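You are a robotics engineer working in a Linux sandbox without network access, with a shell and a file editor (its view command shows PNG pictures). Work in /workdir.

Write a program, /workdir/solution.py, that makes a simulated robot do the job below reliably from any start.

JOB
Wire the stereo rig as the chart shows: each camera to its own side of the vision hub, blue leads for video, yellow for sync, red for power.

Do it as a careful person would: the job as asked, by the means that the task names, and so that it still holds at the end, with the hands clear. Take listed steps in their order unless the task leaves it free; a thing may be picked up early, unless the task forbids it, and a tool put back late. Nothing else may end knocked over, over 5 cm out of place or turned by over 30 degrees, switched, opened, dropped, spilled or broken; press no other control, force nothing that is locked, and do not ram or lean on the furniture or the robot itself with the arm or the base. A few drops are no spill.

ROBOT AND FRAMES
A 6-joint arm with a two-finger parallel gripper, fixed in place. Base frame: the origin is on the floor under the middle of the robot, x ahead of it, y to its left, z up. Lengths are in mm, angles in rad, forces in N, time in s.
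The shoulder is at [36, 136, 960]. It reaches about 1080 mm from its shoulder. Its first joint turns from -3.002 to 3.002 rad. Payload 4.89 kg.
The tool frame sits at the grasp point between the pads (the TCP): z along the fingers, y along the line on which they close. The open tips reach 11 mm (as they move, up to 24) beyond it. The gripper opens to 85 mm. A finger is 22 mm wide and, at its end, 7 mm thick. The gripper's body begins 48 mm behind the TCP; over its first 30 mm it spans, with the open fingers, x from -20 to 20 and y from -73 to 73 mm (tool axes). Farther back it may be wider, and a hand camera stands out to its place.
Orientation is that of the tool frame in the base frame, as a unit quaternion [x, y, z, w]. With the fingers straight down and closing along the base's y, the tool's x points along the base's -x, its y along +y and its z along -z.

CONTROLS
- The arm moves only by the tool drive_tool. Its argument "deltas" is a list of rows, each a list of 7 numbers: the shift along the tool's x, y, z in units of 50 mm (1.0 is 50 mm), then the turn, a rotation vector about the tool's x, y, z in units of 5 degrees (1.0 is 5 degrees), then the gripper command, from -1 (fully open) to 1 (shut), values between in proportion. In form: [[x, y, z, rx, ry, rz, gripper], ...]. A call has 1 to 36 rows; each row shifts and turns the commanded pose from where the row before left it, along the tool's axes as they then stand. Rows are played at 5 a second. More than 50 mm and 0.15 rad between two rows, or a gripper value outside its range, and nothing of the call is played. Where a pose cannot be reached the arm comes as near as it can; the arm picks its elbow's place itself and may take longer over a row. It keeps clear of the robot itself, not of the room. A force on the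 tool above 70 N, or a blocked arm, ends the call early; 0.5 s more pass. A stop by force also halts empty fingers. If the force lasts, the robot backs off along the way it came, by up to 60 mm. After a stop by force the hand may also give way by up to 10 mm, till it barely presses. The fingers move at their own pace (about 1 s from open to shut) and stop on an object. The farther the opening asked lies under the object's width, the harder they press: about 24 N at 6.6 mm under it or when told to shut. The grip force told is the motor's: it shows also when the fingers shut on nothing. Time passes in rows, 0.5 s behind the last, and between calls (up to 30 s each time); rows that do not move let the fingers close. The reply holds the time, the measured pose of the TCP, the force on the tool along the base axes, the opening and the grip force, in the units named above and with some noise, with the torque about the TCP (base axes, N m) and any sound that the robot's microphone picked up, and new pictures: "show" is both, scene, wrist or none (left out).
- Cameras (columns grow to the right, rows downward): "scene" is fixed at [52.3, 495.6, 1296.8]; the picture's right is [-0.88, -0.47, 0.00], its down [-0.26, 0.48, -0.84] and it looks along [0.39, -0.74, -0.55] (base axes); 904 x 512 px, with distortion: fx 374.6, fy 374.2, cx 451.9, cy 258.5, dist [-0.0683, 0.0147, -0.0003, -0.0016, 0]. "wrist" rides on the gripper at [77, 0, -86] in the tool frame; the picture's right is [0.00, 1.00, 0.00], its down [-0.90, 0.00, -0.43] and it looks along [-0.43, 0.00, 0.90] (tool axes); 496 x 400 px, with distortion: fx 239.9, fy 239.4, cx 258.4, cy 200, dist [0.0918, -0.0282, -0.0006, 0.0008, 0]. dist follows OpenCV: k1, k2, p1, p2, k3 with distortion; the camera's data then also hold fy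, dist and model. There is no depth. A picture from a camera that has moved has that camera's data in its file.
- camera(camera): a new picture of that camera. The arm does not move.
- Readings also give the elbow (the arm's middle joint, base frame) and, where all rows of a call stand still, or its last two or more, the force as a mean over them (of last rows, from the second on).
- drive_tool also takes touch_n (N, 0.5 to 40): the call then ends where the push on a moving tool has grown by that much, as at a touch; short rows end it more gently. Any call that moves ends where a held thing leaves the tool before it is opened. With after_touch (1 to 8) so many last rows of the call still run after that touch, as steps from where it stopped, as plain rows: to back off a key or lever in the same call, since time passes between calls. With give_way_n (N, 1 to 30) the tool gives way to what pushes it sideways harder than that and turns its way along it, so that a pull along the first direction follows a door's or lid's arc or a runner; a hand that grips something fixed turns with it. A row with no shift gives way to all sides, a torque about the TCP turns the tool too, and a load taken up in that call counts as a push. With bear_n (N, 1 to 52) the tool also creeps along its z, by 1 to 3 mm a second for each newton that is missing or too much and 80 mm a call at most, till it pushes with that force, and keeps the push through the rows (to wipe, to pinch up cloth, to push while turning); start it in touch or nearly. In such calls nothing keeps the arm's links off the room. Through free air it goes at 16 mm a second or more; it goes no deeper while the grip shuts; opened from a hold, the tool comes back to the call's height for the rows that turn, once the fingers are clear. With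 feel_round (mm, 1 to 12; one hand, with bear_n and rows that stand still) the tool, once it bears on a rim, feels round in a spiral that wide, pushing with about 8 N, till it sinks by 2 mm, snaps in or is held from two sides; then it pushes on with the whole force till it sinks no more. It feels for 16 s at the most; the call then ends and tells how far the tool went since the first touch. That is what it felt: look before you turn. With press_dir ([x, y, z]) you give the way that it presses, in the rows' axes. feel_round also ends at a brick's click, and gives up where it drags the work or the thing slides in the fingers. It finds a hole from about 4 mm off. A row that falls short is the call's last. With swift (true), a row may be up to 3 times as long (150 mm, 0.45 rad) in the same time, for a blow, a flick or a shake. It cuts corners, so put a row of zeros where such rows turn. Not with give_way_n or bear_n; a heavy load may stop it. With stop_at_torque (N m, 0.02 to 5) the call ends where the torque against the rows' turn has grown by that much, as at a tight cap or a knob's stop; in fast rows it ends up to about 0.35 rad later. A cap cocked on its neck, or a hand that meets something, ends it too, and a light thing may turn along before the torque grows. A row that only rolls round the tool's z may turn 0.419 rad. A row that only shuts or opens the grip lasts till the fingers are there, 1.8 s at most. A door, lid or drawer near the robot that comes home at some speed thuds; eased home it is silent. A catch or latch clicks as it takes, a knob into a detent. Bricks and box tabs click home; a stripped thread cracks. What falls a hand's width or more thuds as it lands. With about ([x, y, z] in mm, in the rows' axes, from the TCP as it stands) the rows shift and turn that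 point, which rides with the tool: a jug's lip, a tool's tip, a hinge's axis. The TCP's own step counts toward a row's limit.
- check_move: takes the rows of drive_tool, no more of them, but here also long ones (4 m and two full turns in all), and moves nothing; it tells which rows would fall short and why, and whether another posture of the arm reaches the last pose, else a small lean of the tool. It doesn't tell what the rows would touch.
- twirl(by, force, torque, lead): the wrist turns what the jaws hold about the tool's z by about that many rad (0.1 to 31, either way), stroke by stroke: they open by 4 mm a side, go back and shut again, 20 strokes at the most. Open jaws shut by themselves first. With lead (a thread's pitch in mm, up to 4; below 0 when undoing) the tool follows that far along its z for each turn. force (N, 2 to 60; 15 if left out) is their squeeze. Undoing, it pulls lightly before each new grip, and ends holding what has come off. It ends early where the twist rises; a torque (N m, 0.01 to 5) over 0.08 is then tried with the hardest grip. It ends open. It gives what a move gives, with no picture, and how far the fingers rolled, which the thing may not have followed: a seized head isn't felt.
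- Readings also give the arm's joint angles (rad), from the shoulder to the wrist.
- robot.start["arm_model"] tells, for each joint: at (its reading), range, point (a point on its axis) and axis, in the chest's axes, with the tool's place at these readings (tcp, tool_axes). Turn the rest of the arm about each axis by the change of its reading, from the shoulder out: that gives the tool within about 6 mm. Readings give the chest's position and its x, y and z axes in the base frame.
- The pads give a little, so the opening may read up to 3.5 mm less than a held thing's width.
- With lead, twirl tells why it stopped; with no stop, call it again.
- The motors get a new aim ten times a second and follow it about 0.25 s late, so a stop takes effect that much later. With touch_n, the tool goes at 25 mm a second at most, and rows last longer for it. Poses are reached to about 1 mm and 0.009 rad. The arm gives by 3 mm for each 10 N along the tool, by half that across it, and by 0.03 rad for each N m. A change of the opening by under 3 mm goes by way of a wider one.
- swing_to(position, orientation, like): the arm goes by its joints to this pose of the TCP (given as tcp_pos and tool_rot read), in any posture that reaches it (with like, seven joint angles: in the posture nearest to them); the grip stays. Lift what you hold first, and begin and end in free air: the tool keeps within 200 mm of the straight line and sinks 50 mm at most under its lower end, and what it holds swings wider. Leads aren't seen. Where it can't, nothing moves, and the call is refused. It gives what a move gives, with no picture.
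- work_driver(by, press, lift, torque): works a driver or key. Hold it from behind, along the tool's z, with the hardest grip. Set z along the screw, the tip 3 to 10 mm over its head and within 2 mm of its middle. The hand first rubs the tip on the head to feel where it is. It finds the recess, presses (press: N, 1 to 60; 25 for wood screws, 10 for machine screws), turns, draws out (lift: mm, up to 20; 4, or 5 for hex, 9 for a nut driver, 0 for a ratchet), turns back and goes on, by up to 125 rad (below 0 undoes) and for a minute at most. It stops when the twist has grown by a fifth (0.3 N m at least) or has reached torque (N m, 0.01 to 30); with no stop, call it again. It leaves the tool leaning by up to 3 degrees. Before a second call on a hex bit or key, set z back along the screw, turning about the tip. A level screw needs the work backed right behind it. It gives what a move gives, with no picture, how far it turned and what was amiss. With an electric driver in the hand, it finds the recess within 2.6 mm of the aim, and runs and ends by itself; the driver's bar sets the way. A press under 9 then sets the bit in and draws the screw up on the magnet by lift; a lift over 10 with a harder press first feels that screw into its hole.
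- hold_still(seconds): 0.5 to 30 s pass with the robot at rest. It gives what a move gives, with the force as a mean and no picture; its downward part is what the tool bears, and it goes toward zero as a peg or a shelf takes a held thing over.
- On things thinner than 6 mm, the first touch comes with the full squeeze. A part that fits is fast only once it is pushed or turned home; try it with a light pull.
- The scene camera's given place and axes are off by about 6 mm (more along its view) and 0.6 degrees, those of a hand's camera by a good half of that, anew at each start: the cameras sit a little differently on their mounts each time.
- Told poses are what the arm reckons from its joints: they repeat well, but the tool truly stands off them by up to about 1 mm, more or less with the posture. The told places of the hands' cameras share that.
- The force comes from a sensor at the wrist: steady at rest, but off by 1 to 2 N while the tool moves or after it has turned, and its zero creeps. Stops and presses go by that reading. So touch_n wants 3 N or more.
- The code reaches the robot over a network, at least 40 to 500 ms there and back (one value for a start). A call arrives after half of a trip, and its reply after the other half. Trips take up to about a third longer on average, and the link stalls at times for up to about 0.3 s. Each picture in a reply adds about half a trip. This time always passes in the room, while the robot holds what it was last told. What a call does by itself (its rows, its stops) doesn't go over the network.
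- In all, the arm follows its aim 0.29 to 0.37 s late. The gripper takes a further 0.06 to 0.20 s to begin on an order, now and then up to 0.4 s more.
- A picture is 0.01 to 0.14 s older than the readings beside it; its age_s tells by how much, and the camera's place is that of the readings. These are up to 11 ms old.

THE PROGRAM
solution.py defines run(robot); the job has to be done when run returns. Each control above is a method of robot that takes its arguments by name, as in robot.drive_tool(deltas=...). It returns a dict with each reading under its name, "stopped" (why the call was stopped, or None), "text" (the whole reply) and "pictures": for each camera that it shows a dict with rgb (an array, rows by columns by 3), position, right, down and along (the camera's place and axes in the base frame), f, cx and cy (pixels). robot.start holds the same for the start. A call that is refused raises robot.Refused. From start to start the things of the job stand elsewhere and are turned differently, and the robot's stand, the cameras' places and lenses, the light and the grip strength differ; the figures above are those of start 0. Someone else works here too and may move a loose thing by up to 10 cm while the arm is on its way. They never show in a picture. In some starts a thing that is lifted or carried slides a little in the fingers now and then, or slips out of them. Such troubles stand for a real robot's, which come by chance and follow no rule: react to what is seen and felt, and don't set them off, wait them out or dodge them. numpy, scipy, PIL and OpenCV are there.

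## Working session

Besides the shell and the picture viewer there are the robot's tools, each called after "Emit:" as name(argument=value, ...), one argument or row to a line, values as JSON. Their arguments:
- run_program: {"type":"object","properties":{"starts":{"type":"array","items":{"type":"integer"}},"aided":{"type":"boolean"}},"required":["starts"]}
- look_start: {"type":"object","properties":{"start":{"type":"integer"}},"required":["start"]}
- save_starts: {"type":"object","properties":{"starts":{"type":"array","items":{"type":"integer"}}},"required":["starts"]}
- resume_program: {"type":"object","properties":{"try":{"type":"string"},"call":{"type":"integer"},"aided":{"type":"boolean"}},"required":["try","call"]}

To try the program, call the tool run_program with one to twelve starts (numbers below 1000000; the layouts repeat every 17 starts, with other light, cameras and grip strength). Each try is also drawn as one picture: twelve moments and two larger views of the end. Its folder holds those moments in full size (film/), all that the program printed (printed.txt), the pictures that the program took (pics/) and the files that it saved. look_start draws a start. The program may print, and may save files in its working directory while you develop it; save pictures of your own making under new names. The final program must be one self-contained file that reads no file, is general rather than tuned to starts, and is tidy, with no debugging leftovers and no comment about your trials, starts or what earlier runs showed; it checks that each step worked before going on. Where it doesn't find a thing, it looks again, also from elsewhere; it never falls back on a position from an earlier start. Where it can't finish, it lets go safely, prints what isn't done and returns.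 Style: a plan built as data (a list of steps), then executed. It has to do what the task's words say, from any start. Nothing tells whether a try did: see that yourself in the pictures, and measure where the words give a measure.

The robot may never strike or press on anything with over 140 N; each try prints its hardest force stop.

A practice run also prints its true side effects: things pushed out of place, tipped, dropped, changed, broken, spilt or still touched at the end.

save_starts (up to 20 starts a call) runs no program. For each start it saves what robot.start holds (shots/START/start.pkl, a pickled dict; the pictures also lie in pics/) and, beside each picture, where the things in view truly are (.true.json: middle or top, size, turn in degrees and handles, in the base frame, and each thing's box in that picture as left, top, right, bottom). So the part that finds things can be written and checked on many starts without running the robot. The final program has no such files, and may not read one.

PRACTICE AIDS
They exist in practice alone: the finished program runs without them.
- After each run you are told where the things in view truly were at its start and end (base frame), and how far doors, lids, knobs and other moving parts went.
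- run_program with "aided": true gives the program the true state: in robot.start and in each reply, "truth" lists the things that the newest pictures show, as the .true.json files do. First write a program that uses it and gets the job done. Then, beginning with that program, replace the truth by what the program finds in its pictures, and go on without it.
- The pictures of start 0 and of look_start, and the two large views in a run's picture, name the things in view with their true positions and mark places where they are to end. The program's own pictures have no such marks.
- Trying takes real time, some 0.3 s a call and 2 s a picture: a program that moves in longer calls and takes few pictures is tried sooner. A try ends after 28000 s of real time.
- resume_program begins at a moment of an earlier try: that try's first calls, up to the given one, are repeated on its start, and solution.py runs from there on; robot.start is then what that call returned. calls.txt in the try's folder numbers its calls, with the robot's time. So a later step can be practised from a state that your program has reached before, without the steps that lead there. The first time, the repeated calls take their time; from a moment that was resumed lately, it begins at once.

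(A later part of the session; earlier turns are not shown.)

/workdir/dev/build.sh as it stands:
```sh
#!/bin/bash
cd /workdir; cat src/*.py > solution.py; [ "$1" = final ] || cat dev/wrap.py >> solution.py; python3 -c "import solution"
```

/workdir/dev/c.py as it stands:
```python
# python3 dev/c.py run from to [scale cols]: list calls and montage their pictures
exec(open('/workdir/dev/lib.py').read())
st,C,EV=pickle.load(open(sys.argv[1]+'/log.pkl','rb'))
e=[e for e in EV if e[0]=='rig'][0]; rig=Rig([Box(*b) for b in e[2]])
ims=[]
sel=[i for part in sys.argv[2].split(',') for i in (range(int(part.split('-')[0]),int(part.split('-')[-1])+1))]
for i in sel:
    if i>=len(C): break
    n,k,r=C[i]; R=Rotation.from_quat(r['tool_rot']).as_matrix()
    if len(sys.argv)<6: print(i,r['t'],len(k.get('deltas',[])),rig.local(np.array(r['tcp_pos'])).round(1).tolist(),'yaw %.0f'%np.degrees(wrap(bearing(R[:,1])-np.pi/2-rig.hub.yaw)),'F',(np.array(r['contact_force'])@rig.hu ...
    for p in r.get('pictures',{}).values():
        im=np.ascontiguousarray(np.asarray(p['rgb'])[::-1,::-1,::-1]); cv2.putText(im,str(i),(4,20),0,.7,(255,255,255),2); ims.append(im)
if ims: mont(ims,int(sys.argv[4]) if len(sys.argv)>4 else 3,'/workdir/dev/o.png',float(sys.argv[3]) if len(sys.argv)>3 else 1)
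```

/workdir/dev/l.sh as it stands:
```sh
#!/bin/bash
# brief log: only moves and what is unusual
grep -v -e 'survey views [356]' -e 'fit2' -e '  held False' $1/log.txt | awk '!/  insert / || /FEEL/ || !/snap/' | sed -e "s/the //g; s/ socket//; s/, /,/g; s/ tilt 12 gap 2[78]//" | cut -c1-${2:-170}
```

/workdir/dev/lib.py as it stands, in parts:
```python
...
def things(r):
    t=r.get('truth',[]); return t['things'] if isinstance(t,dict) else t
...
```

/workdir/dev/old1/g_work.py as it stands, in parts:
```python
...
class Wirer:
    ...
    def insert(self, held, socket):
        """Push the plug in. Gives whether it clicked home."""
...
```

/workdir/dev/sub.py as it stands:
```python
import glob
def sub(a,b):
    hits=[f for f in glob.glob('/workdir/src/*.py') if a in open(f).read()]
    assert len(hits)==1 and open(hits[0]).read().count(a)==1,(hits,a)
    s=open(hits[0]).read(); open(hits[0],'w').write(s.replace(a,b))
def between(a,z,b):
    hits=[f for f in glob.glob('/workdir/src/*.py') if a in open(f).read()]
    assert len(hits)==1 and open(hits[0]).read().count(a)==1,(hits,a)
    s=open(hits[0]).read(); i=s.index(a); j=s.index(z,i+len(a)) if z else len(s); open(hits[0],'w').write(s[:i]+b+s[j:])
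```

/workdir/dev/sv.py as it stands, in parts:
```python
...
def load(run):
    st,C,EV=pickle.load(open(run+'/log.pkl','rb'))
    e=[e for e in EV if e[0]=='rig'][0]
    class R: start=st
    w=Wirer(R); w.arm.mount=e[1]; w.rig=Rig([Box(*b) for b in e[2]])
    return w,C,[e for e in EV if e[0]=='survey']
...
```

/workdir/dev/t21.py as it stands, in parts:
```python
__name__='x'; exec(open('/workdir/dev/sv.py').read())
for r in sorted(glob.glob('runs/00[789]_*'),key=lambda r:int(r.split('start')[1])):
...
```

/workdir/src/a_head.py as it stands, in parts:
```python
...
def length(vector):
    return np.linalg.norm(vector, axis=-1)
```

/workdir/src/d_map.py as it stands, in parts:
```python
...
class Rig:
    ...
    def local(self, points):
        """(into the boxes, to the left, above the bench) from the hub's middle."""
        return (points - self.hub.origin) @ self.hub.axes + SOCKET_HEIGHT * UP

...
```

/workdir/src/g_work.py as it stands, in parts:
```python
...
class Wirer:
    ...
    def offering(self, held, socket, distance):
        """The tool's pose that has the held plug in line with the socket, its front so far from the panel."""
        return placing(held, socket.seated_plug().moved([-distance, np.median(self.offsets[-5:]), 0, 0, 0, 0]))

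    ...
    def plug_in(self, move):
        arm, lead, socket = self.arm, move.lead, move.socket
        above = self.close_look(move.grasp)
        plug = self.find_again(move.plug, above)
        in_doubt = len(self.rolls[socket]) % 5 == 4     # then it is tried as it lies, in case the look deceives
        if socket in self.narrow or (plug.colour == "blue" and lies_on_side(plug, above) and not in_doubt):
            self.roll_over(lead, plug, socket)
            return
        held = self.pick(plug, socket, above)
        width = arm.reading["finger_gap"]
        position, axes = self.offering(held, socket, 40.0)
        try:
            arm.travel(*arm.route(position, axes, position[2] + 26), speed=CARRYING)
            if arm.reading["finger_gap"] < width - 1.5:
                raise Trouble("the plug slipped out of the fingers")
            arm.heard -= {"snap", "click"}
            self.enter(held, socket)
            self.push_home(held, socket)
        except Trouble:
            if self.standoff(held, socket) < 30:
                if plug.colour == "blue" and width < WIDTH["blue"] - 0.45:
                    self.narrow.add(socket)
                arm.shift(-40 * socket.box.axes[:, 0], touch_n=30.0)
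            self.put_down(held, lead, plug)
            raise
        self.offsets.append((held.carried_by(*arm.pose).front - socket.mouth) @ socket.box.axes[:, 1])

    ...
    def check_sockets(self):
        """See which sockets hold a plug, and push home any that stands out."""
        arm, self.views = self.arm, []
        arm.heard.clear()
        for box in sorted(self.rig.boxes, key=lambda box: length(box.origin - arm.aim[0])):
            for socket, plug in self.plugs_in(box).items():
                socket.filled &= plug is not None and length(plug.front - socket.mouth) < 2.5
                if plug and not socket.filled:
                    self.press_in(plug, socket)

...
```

```bash
cd /workdir; python3 - <<'E'
import sys; sys.path.insert(0,'/workdir/dev')
from sub import *
sub('length(plug.front - socket.mouth) < 2.5','length(plug.front - socket.mouth) < 3.0')
sub('self.offering(held, socket, 40.0)','self.offering(held, socket, 36.0)')
E
dev/build.sh
```

```text
(no output)
```

Emit:
run_program(
  starts=[4,16,8,10,11,12],
  aided=true,
)

```text
start 4: the program ran to its end; ended at 576 s after 252 calls; force stops 0; side effects: none; picture: runs/016_start4/film.png
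truly, at the start (base frame, mm): yellow sync lead middle [636.0, 294.0, 744.0]; yellow sync plug middle [637.0, 125.0, 748.0], turned 177.0 degrees; yellow sync plug middle [639.0, 462.0, 747.0], turned -2.0 degrees; red power lead middle [650.0, 217.0, 744.0]; red power plug middle [640.0, 50.0, 747.0], turned 178.0 degrees; red power plug middle [664.0, 383.0, 747.0], turned -3.0 degrees; blue video lead middle [760.0, 209.0, 743.0]; blue video plug middle [746.0, 41.0, 747.0], turned 172.0 degrees; blue video plug middle [794.0, 377.0, 747.0], turned -8.0 degrees; blue video lead middle [712.0, -235.0, 743.0]; blue video plug middle [726.0, -66.0, 747.0], turned -5.0 degrees; blue video plug middle [697.0, -405.0, 747.0], turned 175.0 degrees; yellow sync lead middle [638.0, -217.0, 743.0]; yellow sync plug middle [633.0, -47.0, 747.0], turned 1.0 degrees; yellow sync plug middle [641.0, -388.0, 747.0], turned -179.0 degrees; red power lead middle [762.0, -301.0, 743.0]
truly, at the end (base frame, mm): yellow sync lead middle [687.0, 154.0, 766.0]; yellow sync plug middle [768.0, 55.0, 780.0], turned -90.0 degrees; yellow sync plug middle [768.0, 235.0, 780.0], turned -90.0 degrees; red power lead middle [700.0, 143.0, 766.0]; red power plug middle [766.0, 21.0, 780.0], turned -91.0 degrees; red power plug middle [765.0, 270.0, 780.0], turned -88.0 degrees; blue video lead middle [674.0, 154.0, 762.0]; blue video plug middle [767.0, 90.0, 780.0], turned -90.0 degrees; blue video plug middle [767.0, 201.0, 780.0], turned -90.0 degrees; blue video lead middle [675.0, -136.0, 762.0]; blue video plug middle [768.0, -89.0, 780.0], turned -90.0 degrees; blue video plug middle [768.0, -200.0, 780.0], turned -90.0 degrees; yellow sync lead middle [683.0, -140.0, 769.0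]; yellow sync plug middle [768.0, -55.0, 780.0], turned -90.0 degrees; yellow sync plug middle [768.0, -235.0, 780.0], turned -90.0 degrees; red power lead middle [700.0, -143.0, 773.0]
All six leads are plugged in.

start 16: the program ran to its end; ended at 584 s after 216 calls; force stops 0; side effects: none; picture: runs/016_start16/film.png
truly, at the start (base frame, mm): yellow sync lead middle [689.0, 395.0, 743.0]; yellow sync plug middle [672.0, 225.0, 747.0], turned 175.0 degrees; yellow sync plug middle [705.0, 565.0, 747.0], turned -5.0 degrees; red power lead middle [855.0, 456.0, 743.0]; red power plug middle [866.0, 287.0, 747.0], turned 180.0 degrees; red power plug middle [867.0, 623.0, 747.0], turned 0.0 degrees; blue video lead middle [858.0, 282.0, 743.0]; blue video plug middle [851.0, 112.0, 747.0], turned 178.0 degrees; blue video plug middle [864.0, 452.0, 747.0], turned -2.0 degrees; blue video lead middle [692.0, -115.0, 744.0]; blue video plug middle [680.0, 50.0, 748.0], turned 1.0 degrees; blue video plug middle [681.0, -290.0, 747.0], turned -180.0 degrees; yellow sync lead middle [755.0, -39.0, 743.0]; yellow sync plug middle [759.0, 131.0, 747.0], turned -1.0 degrees; yellow sync plug middle [751.0, -210.0, 747.0], turned 179.0 degrees; red power lead middle [703.0, 42.0, 743.0]
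truly, at the end (base frame, mm): yellow sync lead middle [782.0, 299.0, 771.0]; yellow sync plug middle [868.0, 205.0, 780.0], turned -90.0 degrees; yellow sync plug middle [868.0, 385.0, 780.0], turned -90.0 degrees; red power lead middle [799.0, 297.0, 774.0]; red power plug middle [865.0, 170.0, 781.0], turned 90.0 degrees; red power plug middle [866.0, 420.0, 780.0], turned 90.0 degrees; blue video lead middle [773.0, 299.0, 761.0]; blue video plug middle [867.0, 240.0, 780.0], turned -90.0 degrees; blue video plug middle [867.0, 350.0, 780.0], turned -90.0 degrees; blue video lead middle [775.0, 4.0, 765.0]; blue video plug middle [868.0, 60.0, 780.0], turned -90.0 degrees; blue video plug middle [867.0, -50.0, 780.0], turned -90.0 degrees; yellow sync lead middle [787.0, 8.0, 768.0]; yellow sync plug middle [868.0, 95.0, 780.0], turned -90.0 degrees; yellow sync plug middle [868.0, -85.0, 780.0], turned -90.0 degrees; red power lead middle [797.0, 5.0, 770.0]
All six leads are plugged in.

start 8: the program ran to its end; ended at 528 s after 210 calls; force stops 0; side effects: none; picture: runs/016_start8/film.png
truly, at the start (base frame, mm): yellow sync lead middle [521.0, 120.0, 743.0]; yellow sync plug middle [517.0, -51.0, 747.0], turned 179.0 degrees; yellow sync plug middle [526.0, 290.0, 747.0], turned -1.0 degrees; red power lead middle [580.0, 219.0, 743.0]; red power plug middle [597.0, 52.0, 747.0], turned -174.0 degrees; red power plug middle [563.0, 387.0, 747.0], turned 6.0 degrees; blue video lead middle [640.0, 199.0, 743.0]; blue video plug middle [654.0, 30.0, 747.0], turned -175.0 degrees; blue video plug middle [624.0, 368.0, 747.0], turned 5.0 degrees; blue video lead middle [577.0, -301.0, 743.0]; blue video plug middle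 [527.0, -138.0, 747.0], turned 17.0 degrees; blue video plug middle [627.0, -463.0, 747.0], turned -163.0 degrees; yellow sync lead middle [652.0, -215.0, 743.0]; yellow sync plug middle [609.0, -50.0, 747.0], turned 15.0 degrees; yellow sync plug middle [696.0, -380.0, 747.0], turned -165.0 degrees; red power lead middle [716.0, -239.0, 747.0]
truly, at the end (base frame, mm): yellow sync lead middle [632.0, 99.0, 767.0]; yellow sync plug middle [718.0, 5.0, 780.0], turned -90.0 degrees; yellow sync plug middle [718.0, 185.0, 780.0], turned -90.0 degrees; red power lead middle [650.0, 94.0, 773.0]; red power plug middle [716.0, -30.0, 780.0], turned -90.0 degrees; red power plug middle [716.0, 220.0, 780.0], turned -90.0 degrees; blue video lead middle [623.0, 99.0, 761.0]; blue video plug middle [717.0, 41.0, 779.0], turned -90.0 degrees; blue video plug middle [717.0, 150.0, 780.0], turned -90.0 degrees; blue video lead middle [624.0, -186.0, 765.0]; blue video plug middle [718.0, -140.0, 780.0], turned -90.0 degrees; blue video plug middle [718.0, -250.0, 780.0], turned -90.0 degrees; yellow sync lead middle [633.0, -191.0, 765.0]; yellow sync plug middle [718.0, -105.0, 780.0], turned -90.0 degrees; yellow sync plug middle [718.0, -285.0, 780.0], turned -90.0 degrees; red power lead middle [658.0, -199.0, 766.0]
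All six leads are plugged in.

start 10: the program ran to its end; ended at 516 s after 214 calls; force stops 0; side effects: none; picture: runs/016_start10/film.png
truly, at the start (base frame, mm): yellow sync lead middle [644.0, 211.0, 743.0]; yellow sync plug middle [645.0, 41.0, 747.0], turned -180.0 degrees; yellow sync plug middle [644.0, 382.0, 747.0], turned 0.0 degrees; red power lead middle [703.0, 266.0, 743.0]; red power plug middle [690.0, 99.0, 747.0], turned 176.0 degrees; red power plug middle [714.0, 434.0, 747.0], turned -4.0 degrees; blue video lead middle [812.0, 259.0, 743.0]; blue video plug middle [817.0, 89.0, 747.0], turned -178.0 degrees; blue video plug middle [805.0, 429.0, 747.0], turned 2.0 degrees; blue video lead middle [686.0, -130.0, 743.0]; blue video plug middle [738.0, 32.0, 747.0], turned -18.0 degrees; blue video plug middle [633.0, -292.0, 747.0], turned 162.0 degrees; yellow sync lead middle [771.0, -124.0, 743.0]; yellow sync plug middle [782.0, 47.0, 747.0], turned 4.0 degrees; yellow sync plug middle [804.0, -294.0, 747.0], turned -176.0 degrees; red power lead middle [821.0, -290.0, 745.0]
truly, at the end (base frame, mm): yellow sync lead middle [732.0, 148.0, 768.0]; yellow sync plug middle [818.0, 55.0, 780.0], turned -90.0 degrees; red power lead middle [752.0, 144.0, 767.0]; red power plug middle [816.0, 20.0, 780.0], turned -90.0 degrees; red power plug middle [816.0, 270.0, 780.0], turned -90.0 degrees; blue video lead middle [723.0, 148.0, 762.0]; blue video plug middle [817.0, 90.0, 780.0], turned -90.0 degrees; blue video lead middle [724.0, -135.0, 766.0]; blue video plug middle [817.0, -90.0, 781.0], turned -90.0 degrees; blue video plug middle [818.0, -200.0, 780.0], turned -90.0 degrees; yellow sync lead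 middle [731.0, -146.0, 760.0]; yellow sync plug middle [818.0, -55.0, 780.0], turned -90.0 degrees; yellow sync plug middle [818.0, -235.0, 780.0], turned -90.0 degrees; red power lead middle [747.0, -148.0, 770.0]; red power plug middle [815.0, -20.0, 780.0], turned -89.0 degrees; red power plug middle [816.0, -270.0, 780.0], turned -91.0 degrees
All six leads are plugged in.

start 11: the program ran to its end; ended at 513 s after 199 calls; force stops 0; side effects: none; picture: runs/016_start11/film.png
truly, at the start (base frame, mm): yellow sync lead middle [463.0, 260.0, 743.0]; yellow sync plug middle [466.0, 89.0, 747.0], turned -179.0 degrees; yellow sync plug middle [460.0, 430.0, 747.0], turned 1.0 degrees; red power lead middle [591.0, 340.0, 743.0]; red power plug middle [639.0, 179.0, 747.0], turned -164.0 degrees; red power plug middle [543.0, 501.0, 747.0], turned 17.0 degrees; blue video lead middle [624.0, 227.0, 744.0]; blue video plug middle [644.0, 58.0, 747.0], turned -176.0 degrees; blue video plug middle [622.0, 397.0, 747.0], turned 4.0 degrees; blue video lead middle [501.0, -181.0, 743.0]; blue video plug middle [496.0, -12.0, 747.0], turned 2.0 degrees; blue video plug middle [506.0, -351.0, 747.0], turned -178.0 degrees; yellow sync lead middle [524.0, -30.0, 743.0]; yellow sync plug middle [503.0, 140.0, 747.0], turned 6.0 degrees; yellow sync plug middle [537.0, -199.0, 747.0], turned -174.0 degrees; red power lead middle [642.0, -164.0, 743.0]
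truly, at the end (base frame, mm): yellow sync lead middle [582.0, 248.0, 768.0]; yellow sync plug middle [668.0, 155.0, 780.0], turned -90.0 degrees; yellow sync plug middle [668.0, 335.0, 780.0], turned -90.0 degrees; red power lead middle [602.0, 245.0, 766.0]; red power plug middle [666.0, 121.0, 780.0], turned -91.0 degrees; red power plug middle [666.0, 370.0, 780.0], turned -90.0 degrees; blue video lead middle [576.0, 239.0, 762.0]; blue video plug middle [667.0, 190.0, 780.0], turned -90.0 degrees; blue video plug middle [667.0, 301.0, 780.0], turned -90.0 degrees; blue video lead middle [574.0, -36.0, 767.0]; blue video plug middle [667.0, 10.0, 781.0], turned -90.0 degrees; blue video plug middle [668.0, -100.0, 780.0], turned -90.0 degrees; yellow sync lead middle [583.0, -41.0, 766.0]; yellow sync plug middle [668.0, 45.0, 780.0], turned -90.0 degrees; yellow sync plug middle [668.0, -135.0, 780.0], turned -90.0 degrees; red power lead middle [604.0, -45.0, 768.0]
All six leads are plugged in.

start 12: the program ran to its end; ended at 423 s after 184 calls; force stops 0; side effects: none; picture: runs/016_start12/film.png
truly, at the start (base frame, mm): yellow sync lead middle [540.0, 201.0, 743.0]; yellow sync plug middle [522.0, 32.0, 747.0], turned 174.0 degrees; yellow sync plug middle [558.0, 371.0, 747.0], turned -6.0 degrees; red power lead middle [703.0, 309.0, 743.0]; red power plug middle [701.0, 141.0, 747.0], turned 179.0 degrees; red power plug middle [705.0, 477.0, 747.0], turned -1.0 degrees; blue video lead middle [662.0, 274.0, 743.0]; blue video plug middle [665.0, 104.0, 747.0], turned -179.0 degrees; blue video plug middle [658.0, 444.0, 747.0], turned 1.0 degrees; blue video lead middle [534.0, -258.0, 743.0]; blue video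 plug middle [539.0, -88.0, 747.0], turned -2.0 degrees; blue video plug middle [529.0, -428.0, 747.0], turned 178.0 degrees; yellow sync lead middle [683.0, -306.0, 743.0]; yellow sync plug middle [682.0, -135.0, 748.0], turned 1.0 degrees; yellow sync plug middle [685.0, -476.0, 747.0], turned -179.0 degrees; red power lead middle [681.0, -181.0, 743.0]
truly, at the end (base frame, mm): yellow sync lead middle [631.0, 149.0, 773.0]; yellow sync plug middle [718.0, 55.0, 780.0], turned -90.0 degrees; yellow sync plug middle [718.0, 235.0, 780.0], turned -90.0 degrees; red power lead middle [653.0, 144.0, 777.0]; red power plug middle [716.0, 20.0, 780.0], turned -90.0 degrees; red power plug middle [715.0, 270.0, 781.0], turned -90.0 degrees; blue video lead middle [657.0, 180.0, 771.0]; blue video plug middle [717.0, 91.0, 780.0], turned -90.0 degrees; blue video plug middle [717.0, 200.0, 779.0], turned -90.0 degrees; blue video lead middle [624.0, -136.0, 766.0]; blue video plug middle [717.0, -90.0, 780.0], turned -90.0 degrees; blue video plug middle [718.0, -200.0, 780.0], turned -90.0 degrees; yellow sync lead middle [633.0, -141.0, 765.0]; yellow sync plug middle [718.0, -55.0, 780.0], turned -90.0 degrees; yellow sync plug middle [718.0, -235.0, 780.0], turned -90.0 degrees; red power lead middle [653.0, -145.0, 768.0]
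All six leads are plugged in.
```

```bash
cd /workdir; for s in 4 16 8; do echo == $s; dev/l.sh runs/016_start$s 150; done
```

```text
== 4
[9 21s] rig [7.788e+02 2.000e-01 7.812e+02] [ 1.3430e+00  2.0300e-01 -1.0826e+01  0.0000e+00  7.0000e-03  6.0000e-03]
[11 27s] SHIFT 0.6 right cable at [ -24. -180.] by [-60. -25.] lean 22 r[-42,-134,8]@106 r[51,-459,8]@-74
[21 54s] SHIFT 1.6 left boot at [-27.  66.] by [-60. -25.] lean 26 b[-32,40,8]@-98 b[16,376,8]@81
[31 81s] PLUG 2.1 r[-139,49,8]@-92 -> hub's left red mate r[-114,382,8]@87
[46 115s] SHIFT 1.2 left boot at [-121.  278.] by [30. -0.] lean 0 r[-122,304,8]@88 r[-13,20,41]@0
[56 141s] PLUG -1.4 r[-92,303,8]@82 -> left camera's red mate r[-13,20,41]@0
[71 174s] PLUG 0.9 b[-93,16,8]@-100 -> hub's left blue tilt 26 gap 28 mate b[8,344,8]@74
[86 208s] PLUG 1.1 y[-135,77,8]@-112 -> hub's left yellow mate y[-140,406,8]@103
[101 241s] PLUG -2.1 y[-124,343,8]@101 -> left camera's yellow mate y[-13,55,41]@0
[116 275s] SHIFT -1.7 left cable at [-62. 275.] by [-90.   0.] lean 22 b[-26,311,8]@46 b[-13,90,41]@0
[126 301s] PLUG -1.7 b[-109,308,8]@47 -> left camera's blue mate b[-13,90,41]@0
[140 332s] SHIFT 4.4 right boot at [ -96. -186.] by [-85.  85.] lean 0 r[-109,-162,8]@119 r[57,-468,8]@-74
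[150 361s] SHIFT 1.1 right boot at [-56. -94.] by [-30.   0.] lean 13 b[-83,-405,8]@-93 b[-53,-67,8]@83
[160 386s] PLUG 1.3 b[-83,-67,8]@86 -> hub's right blue mate b[-83,-405,8]@-93
[175 417s] PLUG -1.2 b[-88,-369,8]@-73 -> right camera's blue mate b[-13,-90,41]@0
[190 447s] PLUG 2.3 y[-146,-48,8]@92 -> hub's right yellow mate y[-139,-386,8]@-89
[205 478s] PLUG -1.1 y[-150,-313,8]@-84 -> right camera's yellow mate y[-13,-55,41]@0
[220 508s] PLUG 1.7 r[-198,-83,8]@134 -> hub's right red mate r[-34,-372,8]@-62
[235 541s] PLUG -4.7 r[-71,-309,8]@-57 -> right camera's red mate r[-13,-20,41]@0
[248 566s]   seen right camera [0.4,1.0,0.1]
[249 569s]   seen hub [0.1,0.6,0.4,0.0,0.9,0.4]
[250 572s]   seen left camera [1.2,1.1,0.1]
[252 576s] cpu 49 filled 12
== 16
[9 26s] rig [880.7 148.9 783.7] [ 1.210e-01 -2.831e+00  7.560e+00 -1.000e-03  1.000e-03 -4.000e-03]
[11 32s] SHIFT 1.1 left cable at [-52. 318.] by [-141.  141.] lean 0 r[-13,137,8]@-90 r[-11,476,8]@90
[21 62s]   survey views 2 plugs 11 of 12 leads [('right','blue'),('left','blue'),('left','yellow'),('right','yellow'),('right','red'),('left','red')]
[24 72s] PLUG 1.2 b[-87,117,8]@-63 -> hub's left blue mate b[-12,368,8]@16
[39 108s]   survey views 2 plugs 10 of 11 leads [('right','blue'),('left','blue'),('left','yellow'),('right','yellow'),('right','red'),('left','red')]
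[42 117s] PLUG -2.1 b[-33,360,8]@53 -> left camera's blue mate b[-13,90,41]@0
[56 151s] PLUG 1.2 y[-120,-20,8]@89 -> hub's right yellow mate y[-128,-359,8]@-91
[70 188s] PLUG -1.9 y[-136,-321,8]@-84 -> right camera's yellow mate y[-13,-55,41]@0
[85 227s] PLUG 3.3 r[-159,59,8]@84 -> hub's right red mate r[-194,-276,8]@-97
[98 262s] PLUG 2.6 b[-199,-101,8]@91 -> hub's right blue mate b[-197,-439,8]@-90
[111 297s] PLUG -1.2 b[-190,-353,8]@-101 -> right camera's blue mate b[-13,-90,41]@0
[124 333s] PLUG -1.8 r[-150,-214,8]@-95 -> right camera's red mate r[-13,-20,41]@0
[137 367s] PLUG 4.1 y[-208,77,8]@-95 -> hub's left yellow mate y[-122,398,8]@68
[150 401s] SHIFT 6.3 left cable at [-177.  402.] by [-30.   0.] lean 0 r[-147,146,8]@-66 r[-141,484,8]@68
[160 430s] PLUG 4.0 y[-144,311,8]@82 -> left camera's yellow mate y[-13,55,41]@0
[173 463s]   survey views 2 plugs 1 of 2 leads [('left','red')]
[176 472s] SHIFT 4.8 left cable at [-143.  204.] by [-34. -83.] lean 0 r[-185,486,8]@80 r[-129,150,8]@-69
[186 501s] PLUG 1.9 r[-159,68,8]@-53 -> hub's left red mate r[-188,410,8]@81
[196 531s]   insert  [-6.8,-1.3,0.8]!F1 FEEL[-1.3,-1.1,0.6]!F2snap [-1.1,-1.1,0.5]F-10 [-1.0,-1.3,0.4]F-13
[200 542s] PLUG -1.7 r[-185,292,8]@96 -> left camera's red mate r[-13,20,41]@0
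[212 572s]   seen left camera [0.4,1.5,0.7]
[213 575s]   seen hub [0.0,0.1,0.0,0.0,0.5,0.2]
[214 578s]   seen right camera [0.0,0.1,0.0]
[216 584s] cpu 34 filled 12
== 8
[9 24s] rig [730.7 -49.9 780.9] [-9.130e-01 -4.036e+00  6.233e+00 -7.000e-03 -3.000e-03  2.000e-03]
[11 30s] PLUG -0.1 r[11,-357,8]@-80 -> right camera's red mate r[-46,-25,8]@99
[24 64s] PLUG -4.7 r[-43,-21,8]@57 -> hub's right red tilt 19 gap 27 mate r[-13,-270,41]@-0
[38 96s] PLUG -0.1 b[-75,80,8]@-85 -> hub's left blue mate b[-105,418,8]@95
[52 130s] PLUG 1.7 b[-202,-90,8]@107 -> hub's right blue mate b[-103,-414,8]@-72
[66 163s] PLUG -1.9 b[-124,-356,8]@-78 -> right camera's blue mate b[-13,-90,41]@0
[80 197s] PLUG 1.7 y[-120,-2,8]@104 -> hub's right yellow mate y[-34,-330,8]@-75
[94 231s] SHIFT 0.1 right boot at [ -51. -296.] by [-83.  34.] lean 26 y[-40,-321,8]@-64 y[-13,-55,41]@0
[104 258s] PLUG -1.8 y[-123,-286,8]@-67 -> right camera's yellow mate y[-13,-55,41]@0
[118 291s] PLUG 3.0 b[-113,365,8]@79 -> left camera's blue mate b[-13,90,41]@0
[132 324s] PLUG 3.7 y[-213,0,8]@-91 -> hub's left yellow mate y[-204,338,8]@89
[145 356s] PLUG 3.4 y[-203,301,8]@104 -> left camera's yellow mate y[-13,55,41]@0
[158 390s] SHIFT 4.9 left boot at [-163.  412.] by [28. 11.] lean 0 r[-167,438,8]@96 r[-133,101,8]@-84
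[168 417s] SHIFT 5.3 left cable at [-130.  386.] by [  0. 155.] lean 0 r[-139,449,8]@96 r[-134,107,8]@-87
[178 447s]   survey views 2 plugs 1 of 2 leads [('left','red')]
[181 455s] PLUG 1.3 r[-126,263,8]@-87 -> hub's left red mate r[-147,602,8]@104
[194 488s] PLUG -1.7 r[-168,281,8]@90 -> left camera's red mate r[-13,20,41]@0
[206 516s]   seen left camera [0.2,1.0,0.5]
[207 520s]   seen hub [1.8,0.4,0.4,0.3,0.5,0.6]
[208 523s]   seen right camera [0.0,0.3,0.1]
[210 528s] cpu 23 filled 12
```

View /workdir/runs/016_start12/film.png

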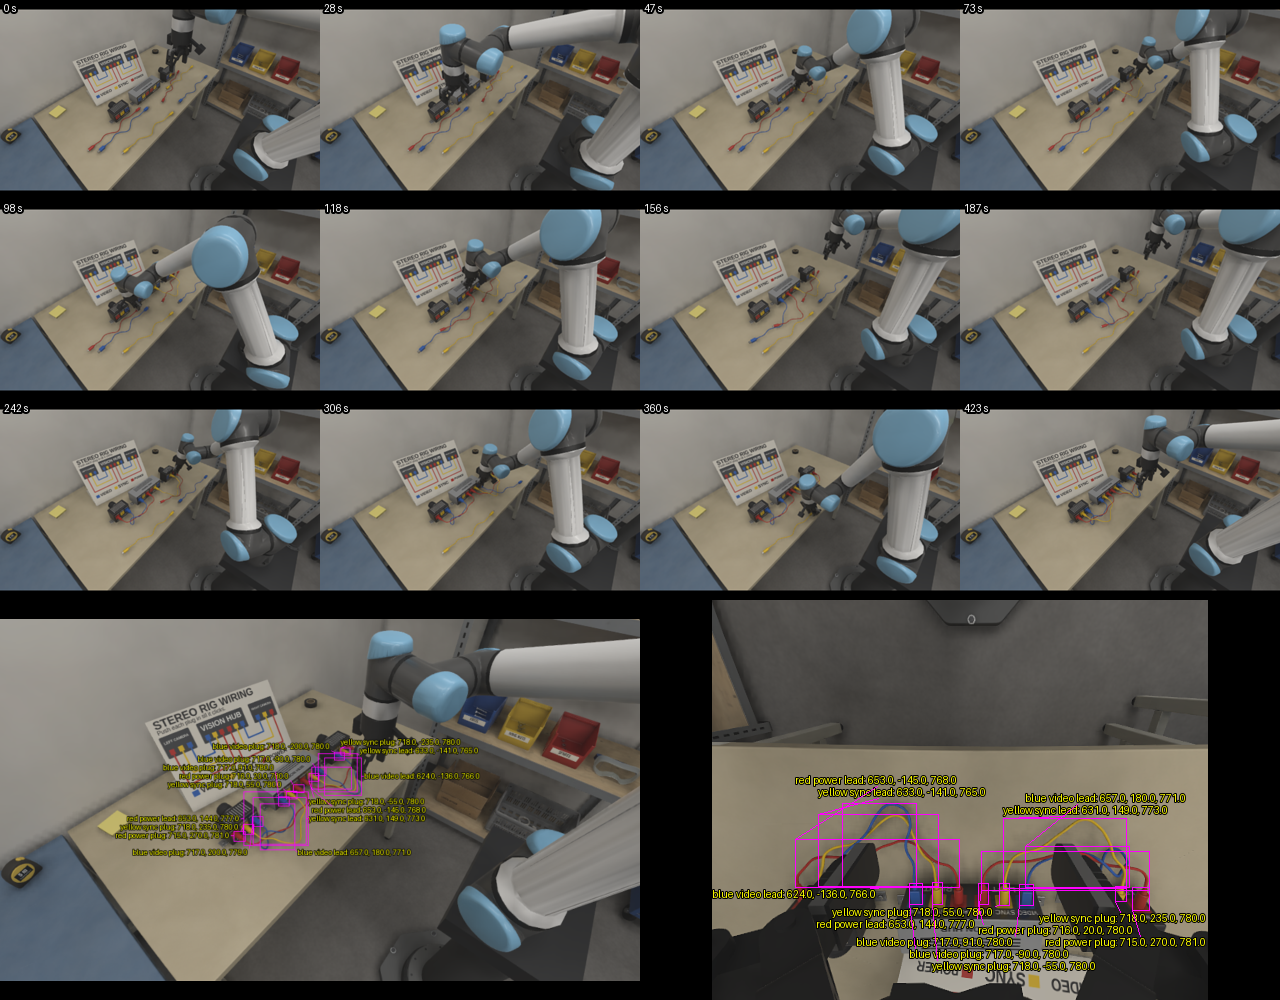

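```bash
cd /workdir; cat > dev/v.py <<'E'
# verify aided runs against the truth in the last pictures
__name__='x'; exec(open('/workdir/dev/sv.py').read())
for r in sys.argv[1:]:
    w,C,S=load(r); T=[t for c in C[-5:] for t in things(c[2]) if 'plug' in t['name']]
    hub=np.round(w.rig.hub.origin[:2]/10)*10; o=[]
    for s in w.rig.sockets:
        y=hub[1]+np.round(w.rig.local(s.mouth)[1]/5)*5; goal=np.array([hub[0]-{'yellow':12,'blue':12.5,'red':14}[s.colour],y,780])
        o.append(min([length(np.array(t['centre'])-goal) for t in T if t['name'].startswith(s.colour)],default=999))
    L=open(r+'/log.txt').read()
    print(r,'OK' if max(o)<2.6 else 'BAD','worst %.1f'%max(o),'t %.0f'%C[-1][2]['t'],'Fmax %.0f'%max(length(np.array(c[2]['contact_force'])) for c in C),{k:L.count(k) for k in ('SHIFT','TROUBLE','FEEL','ROLL','PUT DOWN','PRESS','pop','thud','  stop') if k in L})
E
python3 dev/v.py runs/016_*;  for s in 10 11 12; do echo == $s; dev/l.sh runs/016_start$s 150 | grep -v -e seen; done
```

```text
runs/016_start10 BAD worst 290.0 t 516 Fmax 20 {'SHIFT': 4, 'FEEL': 2}
runs/016_start11 BAD worst 291.0 t 513 Fmax 22 {'SHIFT': 1}
runs/016_start12 BAD worst 290.0 t 423 Fmax 21 {'FEEL': 1}
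runs/016_start16 BAD worst 290.0 t 584 Fmax 23 {'SHIFT': 3, 'FEEL': 1}
runs/016_start4 BAD worst 291.0 t 576 Fmax 21 {'SHIFT': 6}
runs/016_start8 BAD worst 290.0 t 528 Fmax 20 {'SHIFT': 3}
== 10
[9 22s] rig [ 8.311e+02 -2.000e-01  7.807e+02] [ 2.357e+00 -6.030e-01  8.963e+00 -1.000e-03  1.000e-03 -1.000e-03]
[11 27s] SHIFT 0.7 right cable at [ -24. -168.] by [-143.   59.] lean 12 r[-36,-121,8]@108 r[69,-443,8]@-70
[21 55s] SHIFT 0.6 right cable at [ -38. -230.] by [-64. -64.] lean 12 y[-19,-289,8]@-83 y[-47,43,8]@93
[31 81s] PLUG -0.6 y[-63,-25,8]@82 -> hub's right yellow mate y[-30,-318,8]@-45
[44 110s] SHIFT -1.0 right cable at [-120. -172.] by [-46. 111.] lean 0 y[-30,-318,8]@-45 y[-13,-55,41]@0
[54 137s] PLUG -1.8 y[-106,-225,8]@-74 -> right camera's yellow mate y[-13,-55,41]@0
[68 169s] SHIFT 1.3 left cable at [-22. 232.] by [-155.    0.] lean 22 b[-24,429,8]@90 b[-11,90,8]@-87
[78 194s] PLUG -1.0 b[-69,133,8]@-35 -> hub's left blue mate b[-80,380,8]@39
[92 223s] PLUG 0.8 b[-94,359,8]@67 -> left camera's blue tilt 12 gap 23 mate b[-13,90,41]@0
[106 254s] PLUG 1.3 r[-140,98,8]@-94 -> hub's left red mate r[-115,434,8]@87
[119 285s] PLUG -1.9 r[-138,290,8]@87 -> left camera's red mate r[-13,20,41]@0
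[132 316s] PLUG 1.9 y[-185,42,8]@-89 -> hub's left yellow mate y[-186,380,8]@90
[145 345s] PLUG -1.7 y[-190,305,8]@100 -> left camera's yellow mate y[-13,55,41]@0
[155 370s]   insert  [-11.7,-0.6,-0.6]!F0 FEEL[0.1,-0.6,-0.8]!F-1snap [0.0,-0.6,-0.8]F-8 [0.0,-0.5,-0.8]F-14
[159 379s] PLUG 2.5 r[-191,-68,8]@126 -> hub's right red mate r[-9,-366,8]@-62
[171 409s] PLUG -4.5 r[-73,-279,8]@-73 -> right camera's red tilt 12 gap 22 mate r[-13,-20,41]@0
[184 438s] PLUG 1.4 b[-91,31,8]@71 -> hub's right blue mate b[-196,-291,8]@-107
[194 469s]   insert  [-11.8,-0.1,1.0]!F-0 FEEL[-2.1,-0.4,0.6]!F-0snap [-1.1,-0.3,0.8]F-12 [-0.7,-0.2,0.8]F-17
[198 479s] PLUG -1.5 b[-198,-293,8]@-90 -> right camera's blue mate b[-13,-90,41]@0
[214 516s] cpu 29 filled 12
== 11
[9 26s] rig [679.5 100.1 781.6] [ 1.559e+00  3.501e+00 -3.098e+00 -3.000e-03  3.000e-03  1.000e-03]
[11 32s] SHIFT 0.6 left boot at [-55. 271.] by [ 0. 90.] lean 13 b[-57,296,8]@93 b[-35,-42,8]@-84
[21 63s] PLUG 1.2 b[-59,43,8]@-87 -> hub's left blue tilt 12 gap 23 mate b[-57,386,8]@93
[36 102s] PLUG 1.8 r[-80,-101,8]@104 -> hub's right red mate r[3,-428,8]@-76
[51 140s] PLUG -4.5 r[-68,-284,8]@-64 -> right camera's red mate r[-13,-20,41]@0
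[66 178s] PLUG 1.8 y[-176,37,8]@96 -> hub's right yellow mate y[-144,-298,8]@-84
[80 215s] PLUG -1.8 y[-144,-307,8]@-75 -> right camera's yellow tilt 12 gap 22 mate y[-13,-55,41]@0
[95 252s] PLUG 1.8 b[-184,-113,8]@91 -> hub's right blue mate b[-174,-451,8]@-87
[108 287s] PLUG -1.8 b[-181,-345,8]@-98 -> right camera's blue mate b[-13,-90,41]@0
[123 325s] PLUG 1.9 r[-136,402,8]@107 -> left camera's red mate r[-41,81,8]@-74
[138 363s] PLUG -1.1 b[-79,334,8]@67 -> left camera's blue mate b[-13,90,41]@0
[152 399s] PLUG -4.7 r[-27,27,8]@-37 -> hub's left red tilt 19 gap 27 mate r[-13,270,41]@-0
[167 434s] PLUG 2.2 y[-214,-9,8]@-89 -> hub's left yellow mate y[-220,329,8]@91
[182 469s] PLUG -1.6 y[-218,293,8]@109 -> left camera's yellow mate y[-13,55,41]@0
[199 513s] cpu 27 filled 12
== 12
[9 23s] rig [ 7.296e+02 -2.000e-01  7.815e+02] [ 3.460e+00 -2.300e-01  1.917e+00  1.000e-03 -5.000e-03 -2.000e-03]
[11 28s] PLUG -1.6 y[-48,-137,8]@91 -> hub's right yellow mate y[-45,-475,8]@-90
[24 58s] PLUG -2.0 y[-88,-323,8]@-69 -> right camera's yellow mate y[-13,-55,41]@0
[39 91s] PLUG -0.8 r[-28,140,8]@-90 -> hub's left red mate r[-24,478,8]@90
[54 124s] PLUG -1.1 b[-64,105,8]@-88 -> hub's left blue mate b[-70,444,8]@91
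[68 156s] PLUG -1.5 b[-78,374,8]@73 -> left camera's blue mate b[-13,90,41]@0
[82 187s] PLUG -1.6 r[-141,203,8]@61 -> left camera's red mate r[-13,20,41]@0
[91 216s]   insert  [-8.2,1.0,-0.8]!F1 FEEL[-3.3,1.2,1.4]!F1snap [-3.2,1.2,1.5]F-14
[95 226s] PLUG 1.7 r[2,-341,8]@-72 -> right camera's red mate r[-100,-19,8]@107
[110 257s] PLUG -1.9 r[-103,-7,8]@70 -> hub's right red mate r[-14,-270,41]@-0
[124 289s] PLUG 2.0 b[-191,-89,8]@89 -> hub's right blue mate b[-201,-427,8]@-92
[137 319s] PLUG -1.7 b[-198,-338,8]@-104 -> right camera's blue mate b[-13,-90,41]@0
[152 352s] PLUG 2.0 y[-209,30,8]@-89 -> hub's left yellow mate y[-171,369,8]@84
[167 384s] PLUG -1.7 y[-178,314,8]@99 -> left camera's yellow mate y[-13,55,41]@0
[184 423s] cpu 16 filled 12
```

```bash
cd /workdir; sed -i 's/C\[-5:\]/C[-7:]/' dev/v.py; python3 dev/v.py runs/016_*; python3 dev/c.py runs/016_start12 178-184 1 3
```

```text
runs/016_start10 BAD worst 290.0 t 516 Fmax 20 {'SHIFT': 4, 'FEEL': 2}
runs/016_start11 BAD worst 291.0 t 513 Fmax 22 {'SHIFT': 1}
runs/016_start12 BAD worst 290.0 t 423 Fmax 21 {'FEEL': 1}
runs/016_start16 BAD worst 290.0 t 584 Fmax 23 {'SHIFT': 3, 'FEEL': 1}
runs/016_start4 BAD worst 291.0 t 576 Fmax 21 {'SHIFT': 6}
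runs/016_start8 BAD worst 290.0 t 528 Fmax 20 {'SHIFT': 3}
178 410.6 2 [-21.3, 236.0, 122.2] yaw 0 F [-0.2, 0.1, -0.4] gap 22.4  
179 412.4 5 [-35.5, 235.8, 109.4] yaw 0 F [0.7, 0.3, -0.2] gap 85.2  
180 415.3 10 [-39.4, -0.1, 109.2] yaw 0 F [0.2, 0.1, -0.1] gap 85.2  
181 418.4 10 [-39.9, -234.7, 109.8] yaw -0 F [0.1, -0.7, 0.1] gap 85.2  
182 420.6 2 [-39.9, -234.5, 134.3] yaw -0 F [-0.8, 0.0, -0.8] gap 85.2  
183 423.0 8 [-250.8, -0.7, 249.4] yaw 0 F [-0.3, 0.1, -0.2] gap 85.2  
```

View /workdir/dev/o.png

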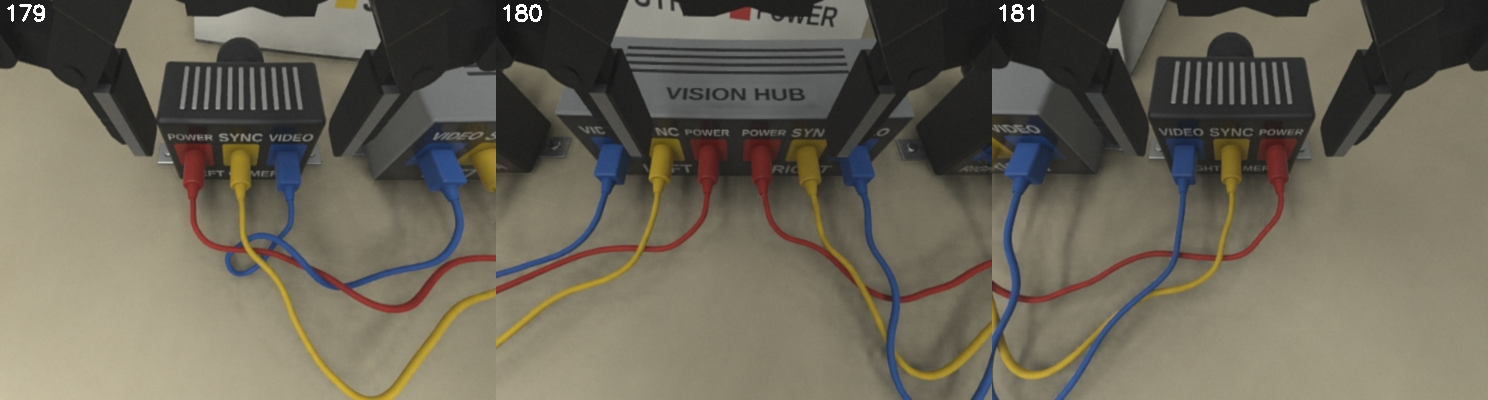

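```bash
cd /workdir; python3 - <<'E'
__name__='x'; exec(open('/workdir/dev/sv.py').read())
w,C,S=load('runs/016_start12')
for c in C[-6:]:
    T=things(c[2]); print(len(T),[(t['name'][:1],t['centre']) for t in T if 'plug' in t['name']])
E
```

```text
16 [('y', [718.0, 55.0, 780.0]), ('y', [718.0, 235.0, 780.0]), ('r', [716.0, 20.0, 780.0]), ('r', [715.0, 270.0, 781.0]), ('b', [717.0, 91.0, 780.0]), ('b', [717.0, 200.0, 779.0]), ('b', [717.0, -90.0, 780.0]), ('b', [718.0, -200.0, 780.0]), ('y', [718.0, -55.0, 780.0]), ('y', [718.0, -235.0, 780.0])]
16 [('y', [718.0, 55.0, 780.0]), ('y', [718.0, 235.0, 780.0]), ('r', [716.0, 20.0, 780.0]), ('r', [715.0, 270.0, 781.0]), ('b', [717.0, 91.0, 780.0]), ('b', [717.0, 200.0, 779.0]), ('b', [717.0, -90.0, 780.0]), ('b', [718.0, -200.0, 780.0]), ('y', [718.0, -55.0, 780.0]), ('y', [718.0, -235.0, 780.0])]
16 [('y', [718.0, 55.0, 780.0]), ('y', [718.0, 235.0, 780.0]), ('r', [716.0, 20.0, 780.0]), ('r', [715.0, 270.0, 781.0]), ('b', [717.0, 91.0, 780.0]), ('b', [717.0, 200.0, 779.0]), ('b', [717.0, -90.0, 780.0]), ('b', [718.0, -200.0, 780.0]), ('y', [718.0, -55.0, 780.0]), ('y', [718.0, -235.0, 780.0])]
16 [('y', [718.0, 55.0, 780.0]), ('y', [718.0, 235.0, 780.0]), ('r', [716.0, 20.0, 780.0]), ('r', [715.0, 270.0, 781.0]), ('b', [717.0, 91.0, 780.0]), ('b', [717.0, 200.0, 779.0]), ('b', [717.0, -90.0, 780.0]), ('b', [718.0, -200.0, 780.0]), ('y', [718.0, -55.0, 780.0]), ('y', [718.0, -235.0, 780.0])]
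16 [('y', [718.0, 55.0, 780.0]), ('y', [718.0, 235.0, 780.0]), ('r', [716.0, 20.0, 780.0]), ('r', [715.0, 270.0, 781.0]), ('b', [717.0, 91.0, 780.0]), ('b', [717.0, 200.0, 779.0]), ('b', [717.0, -90.0, 780.0]), ('b', [718.0, -200.0, 780.0]), ('y', [718.0, -55.0, 780.0]), ('y', [718.0, -235.0, 780.0])]
16 [('y', [718.0, 55.0, 780.0]), ('y', [718.0, 235.0, 780.0]), ('r', [716.0, 20.0, 780.0]), ('r', [715.0, 270.0, 781.0]), ('b', [717.0, 91.0, 780.0]), ('b', [717.0, 200.0, 779.0]), ('b', [717.0, -90.0, 780.0]), ('b', [718.0, -200.0, 780.0]), ('y', [718.0, -55.0, 780.0]), ('y', [718.0, -235.0, 780.0])]
```

```bash
cd /workdir; cat > dev/v.py <<'E'
# verify runs: truth (aided only; the list is cut at 16 things, so the right red plugs come from their last sighting)
__name__='x'; exec(open('/workdir/dev/sv.py').read())
for r in sorted(sys.argv[1:],key=lambda r:int(r.split('start')[1])):
    w,C,S=load(r); hub=np.round(w.rig.hub.origin[:2]/10)*10; o=[]
    for s in w.rig.sockets:
        y=hub[1]+np.round(w.rig.local(s.mouth)[1]/5)*5; goal=np.array([hub[0]-{'yellow':12,'blue':12.5,'red':14}[s.colour],y,780])
        ds=[min([length(np.array(t['centre'])-goal) for t in things(c[2]) if t['name'].startswith(s.colour) and 'plug' in t['name']],default=999) for c in (C[::-1] if (s.side,s.colour)==('right','red') else C[:-7:-1])]
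        o.append(next((d for d in ds if d<20),np.nan))
    L=open(r+'/log.txt').read()
    print(r[5:],'unseen',np.isnan(o).sum(),'worst %.1f'%np.nanmax(o+[0]),'t %.0f'%C[-1][2]['t'],'Fmax %.0f'%max(length(np.array(c[2]['contact_force'])) for c in C),L.split()[-1],{k:L.count(k) for k in ('SHIFT','TROUBLE','FEEL','ROLL','PUT DOWN','PRESS','heard','  stop','Traceback') if k in L})
E
python3 dev/v.py runs/016_*
```

```text
016_start4 unseen 2 worst 1.1 t 576 Fmax 21 12 {'SHIFT': 6}
016_start8 unseen 2 worst 1.5 t 528 Fmax 20 12 {'SHIFT': 3}
016_start10 unseen 2 worst 1.1 t 516 Fmax 20 12 {'SHIFT': 4, 'FEEL': 2}
016_start11 unseen 2 worst 1.1 t 513 Fmax 22 12 {'SHIFT': 1}
016_start12 unseen 2 worst 1.4 t 423 Fmax 21 12 {'FEEL': 1}
016_start16 unseen 2 worst 1.4 t 584 Fmax 23 12 {'SHIFT': 3, 'FEEL': 1}
```

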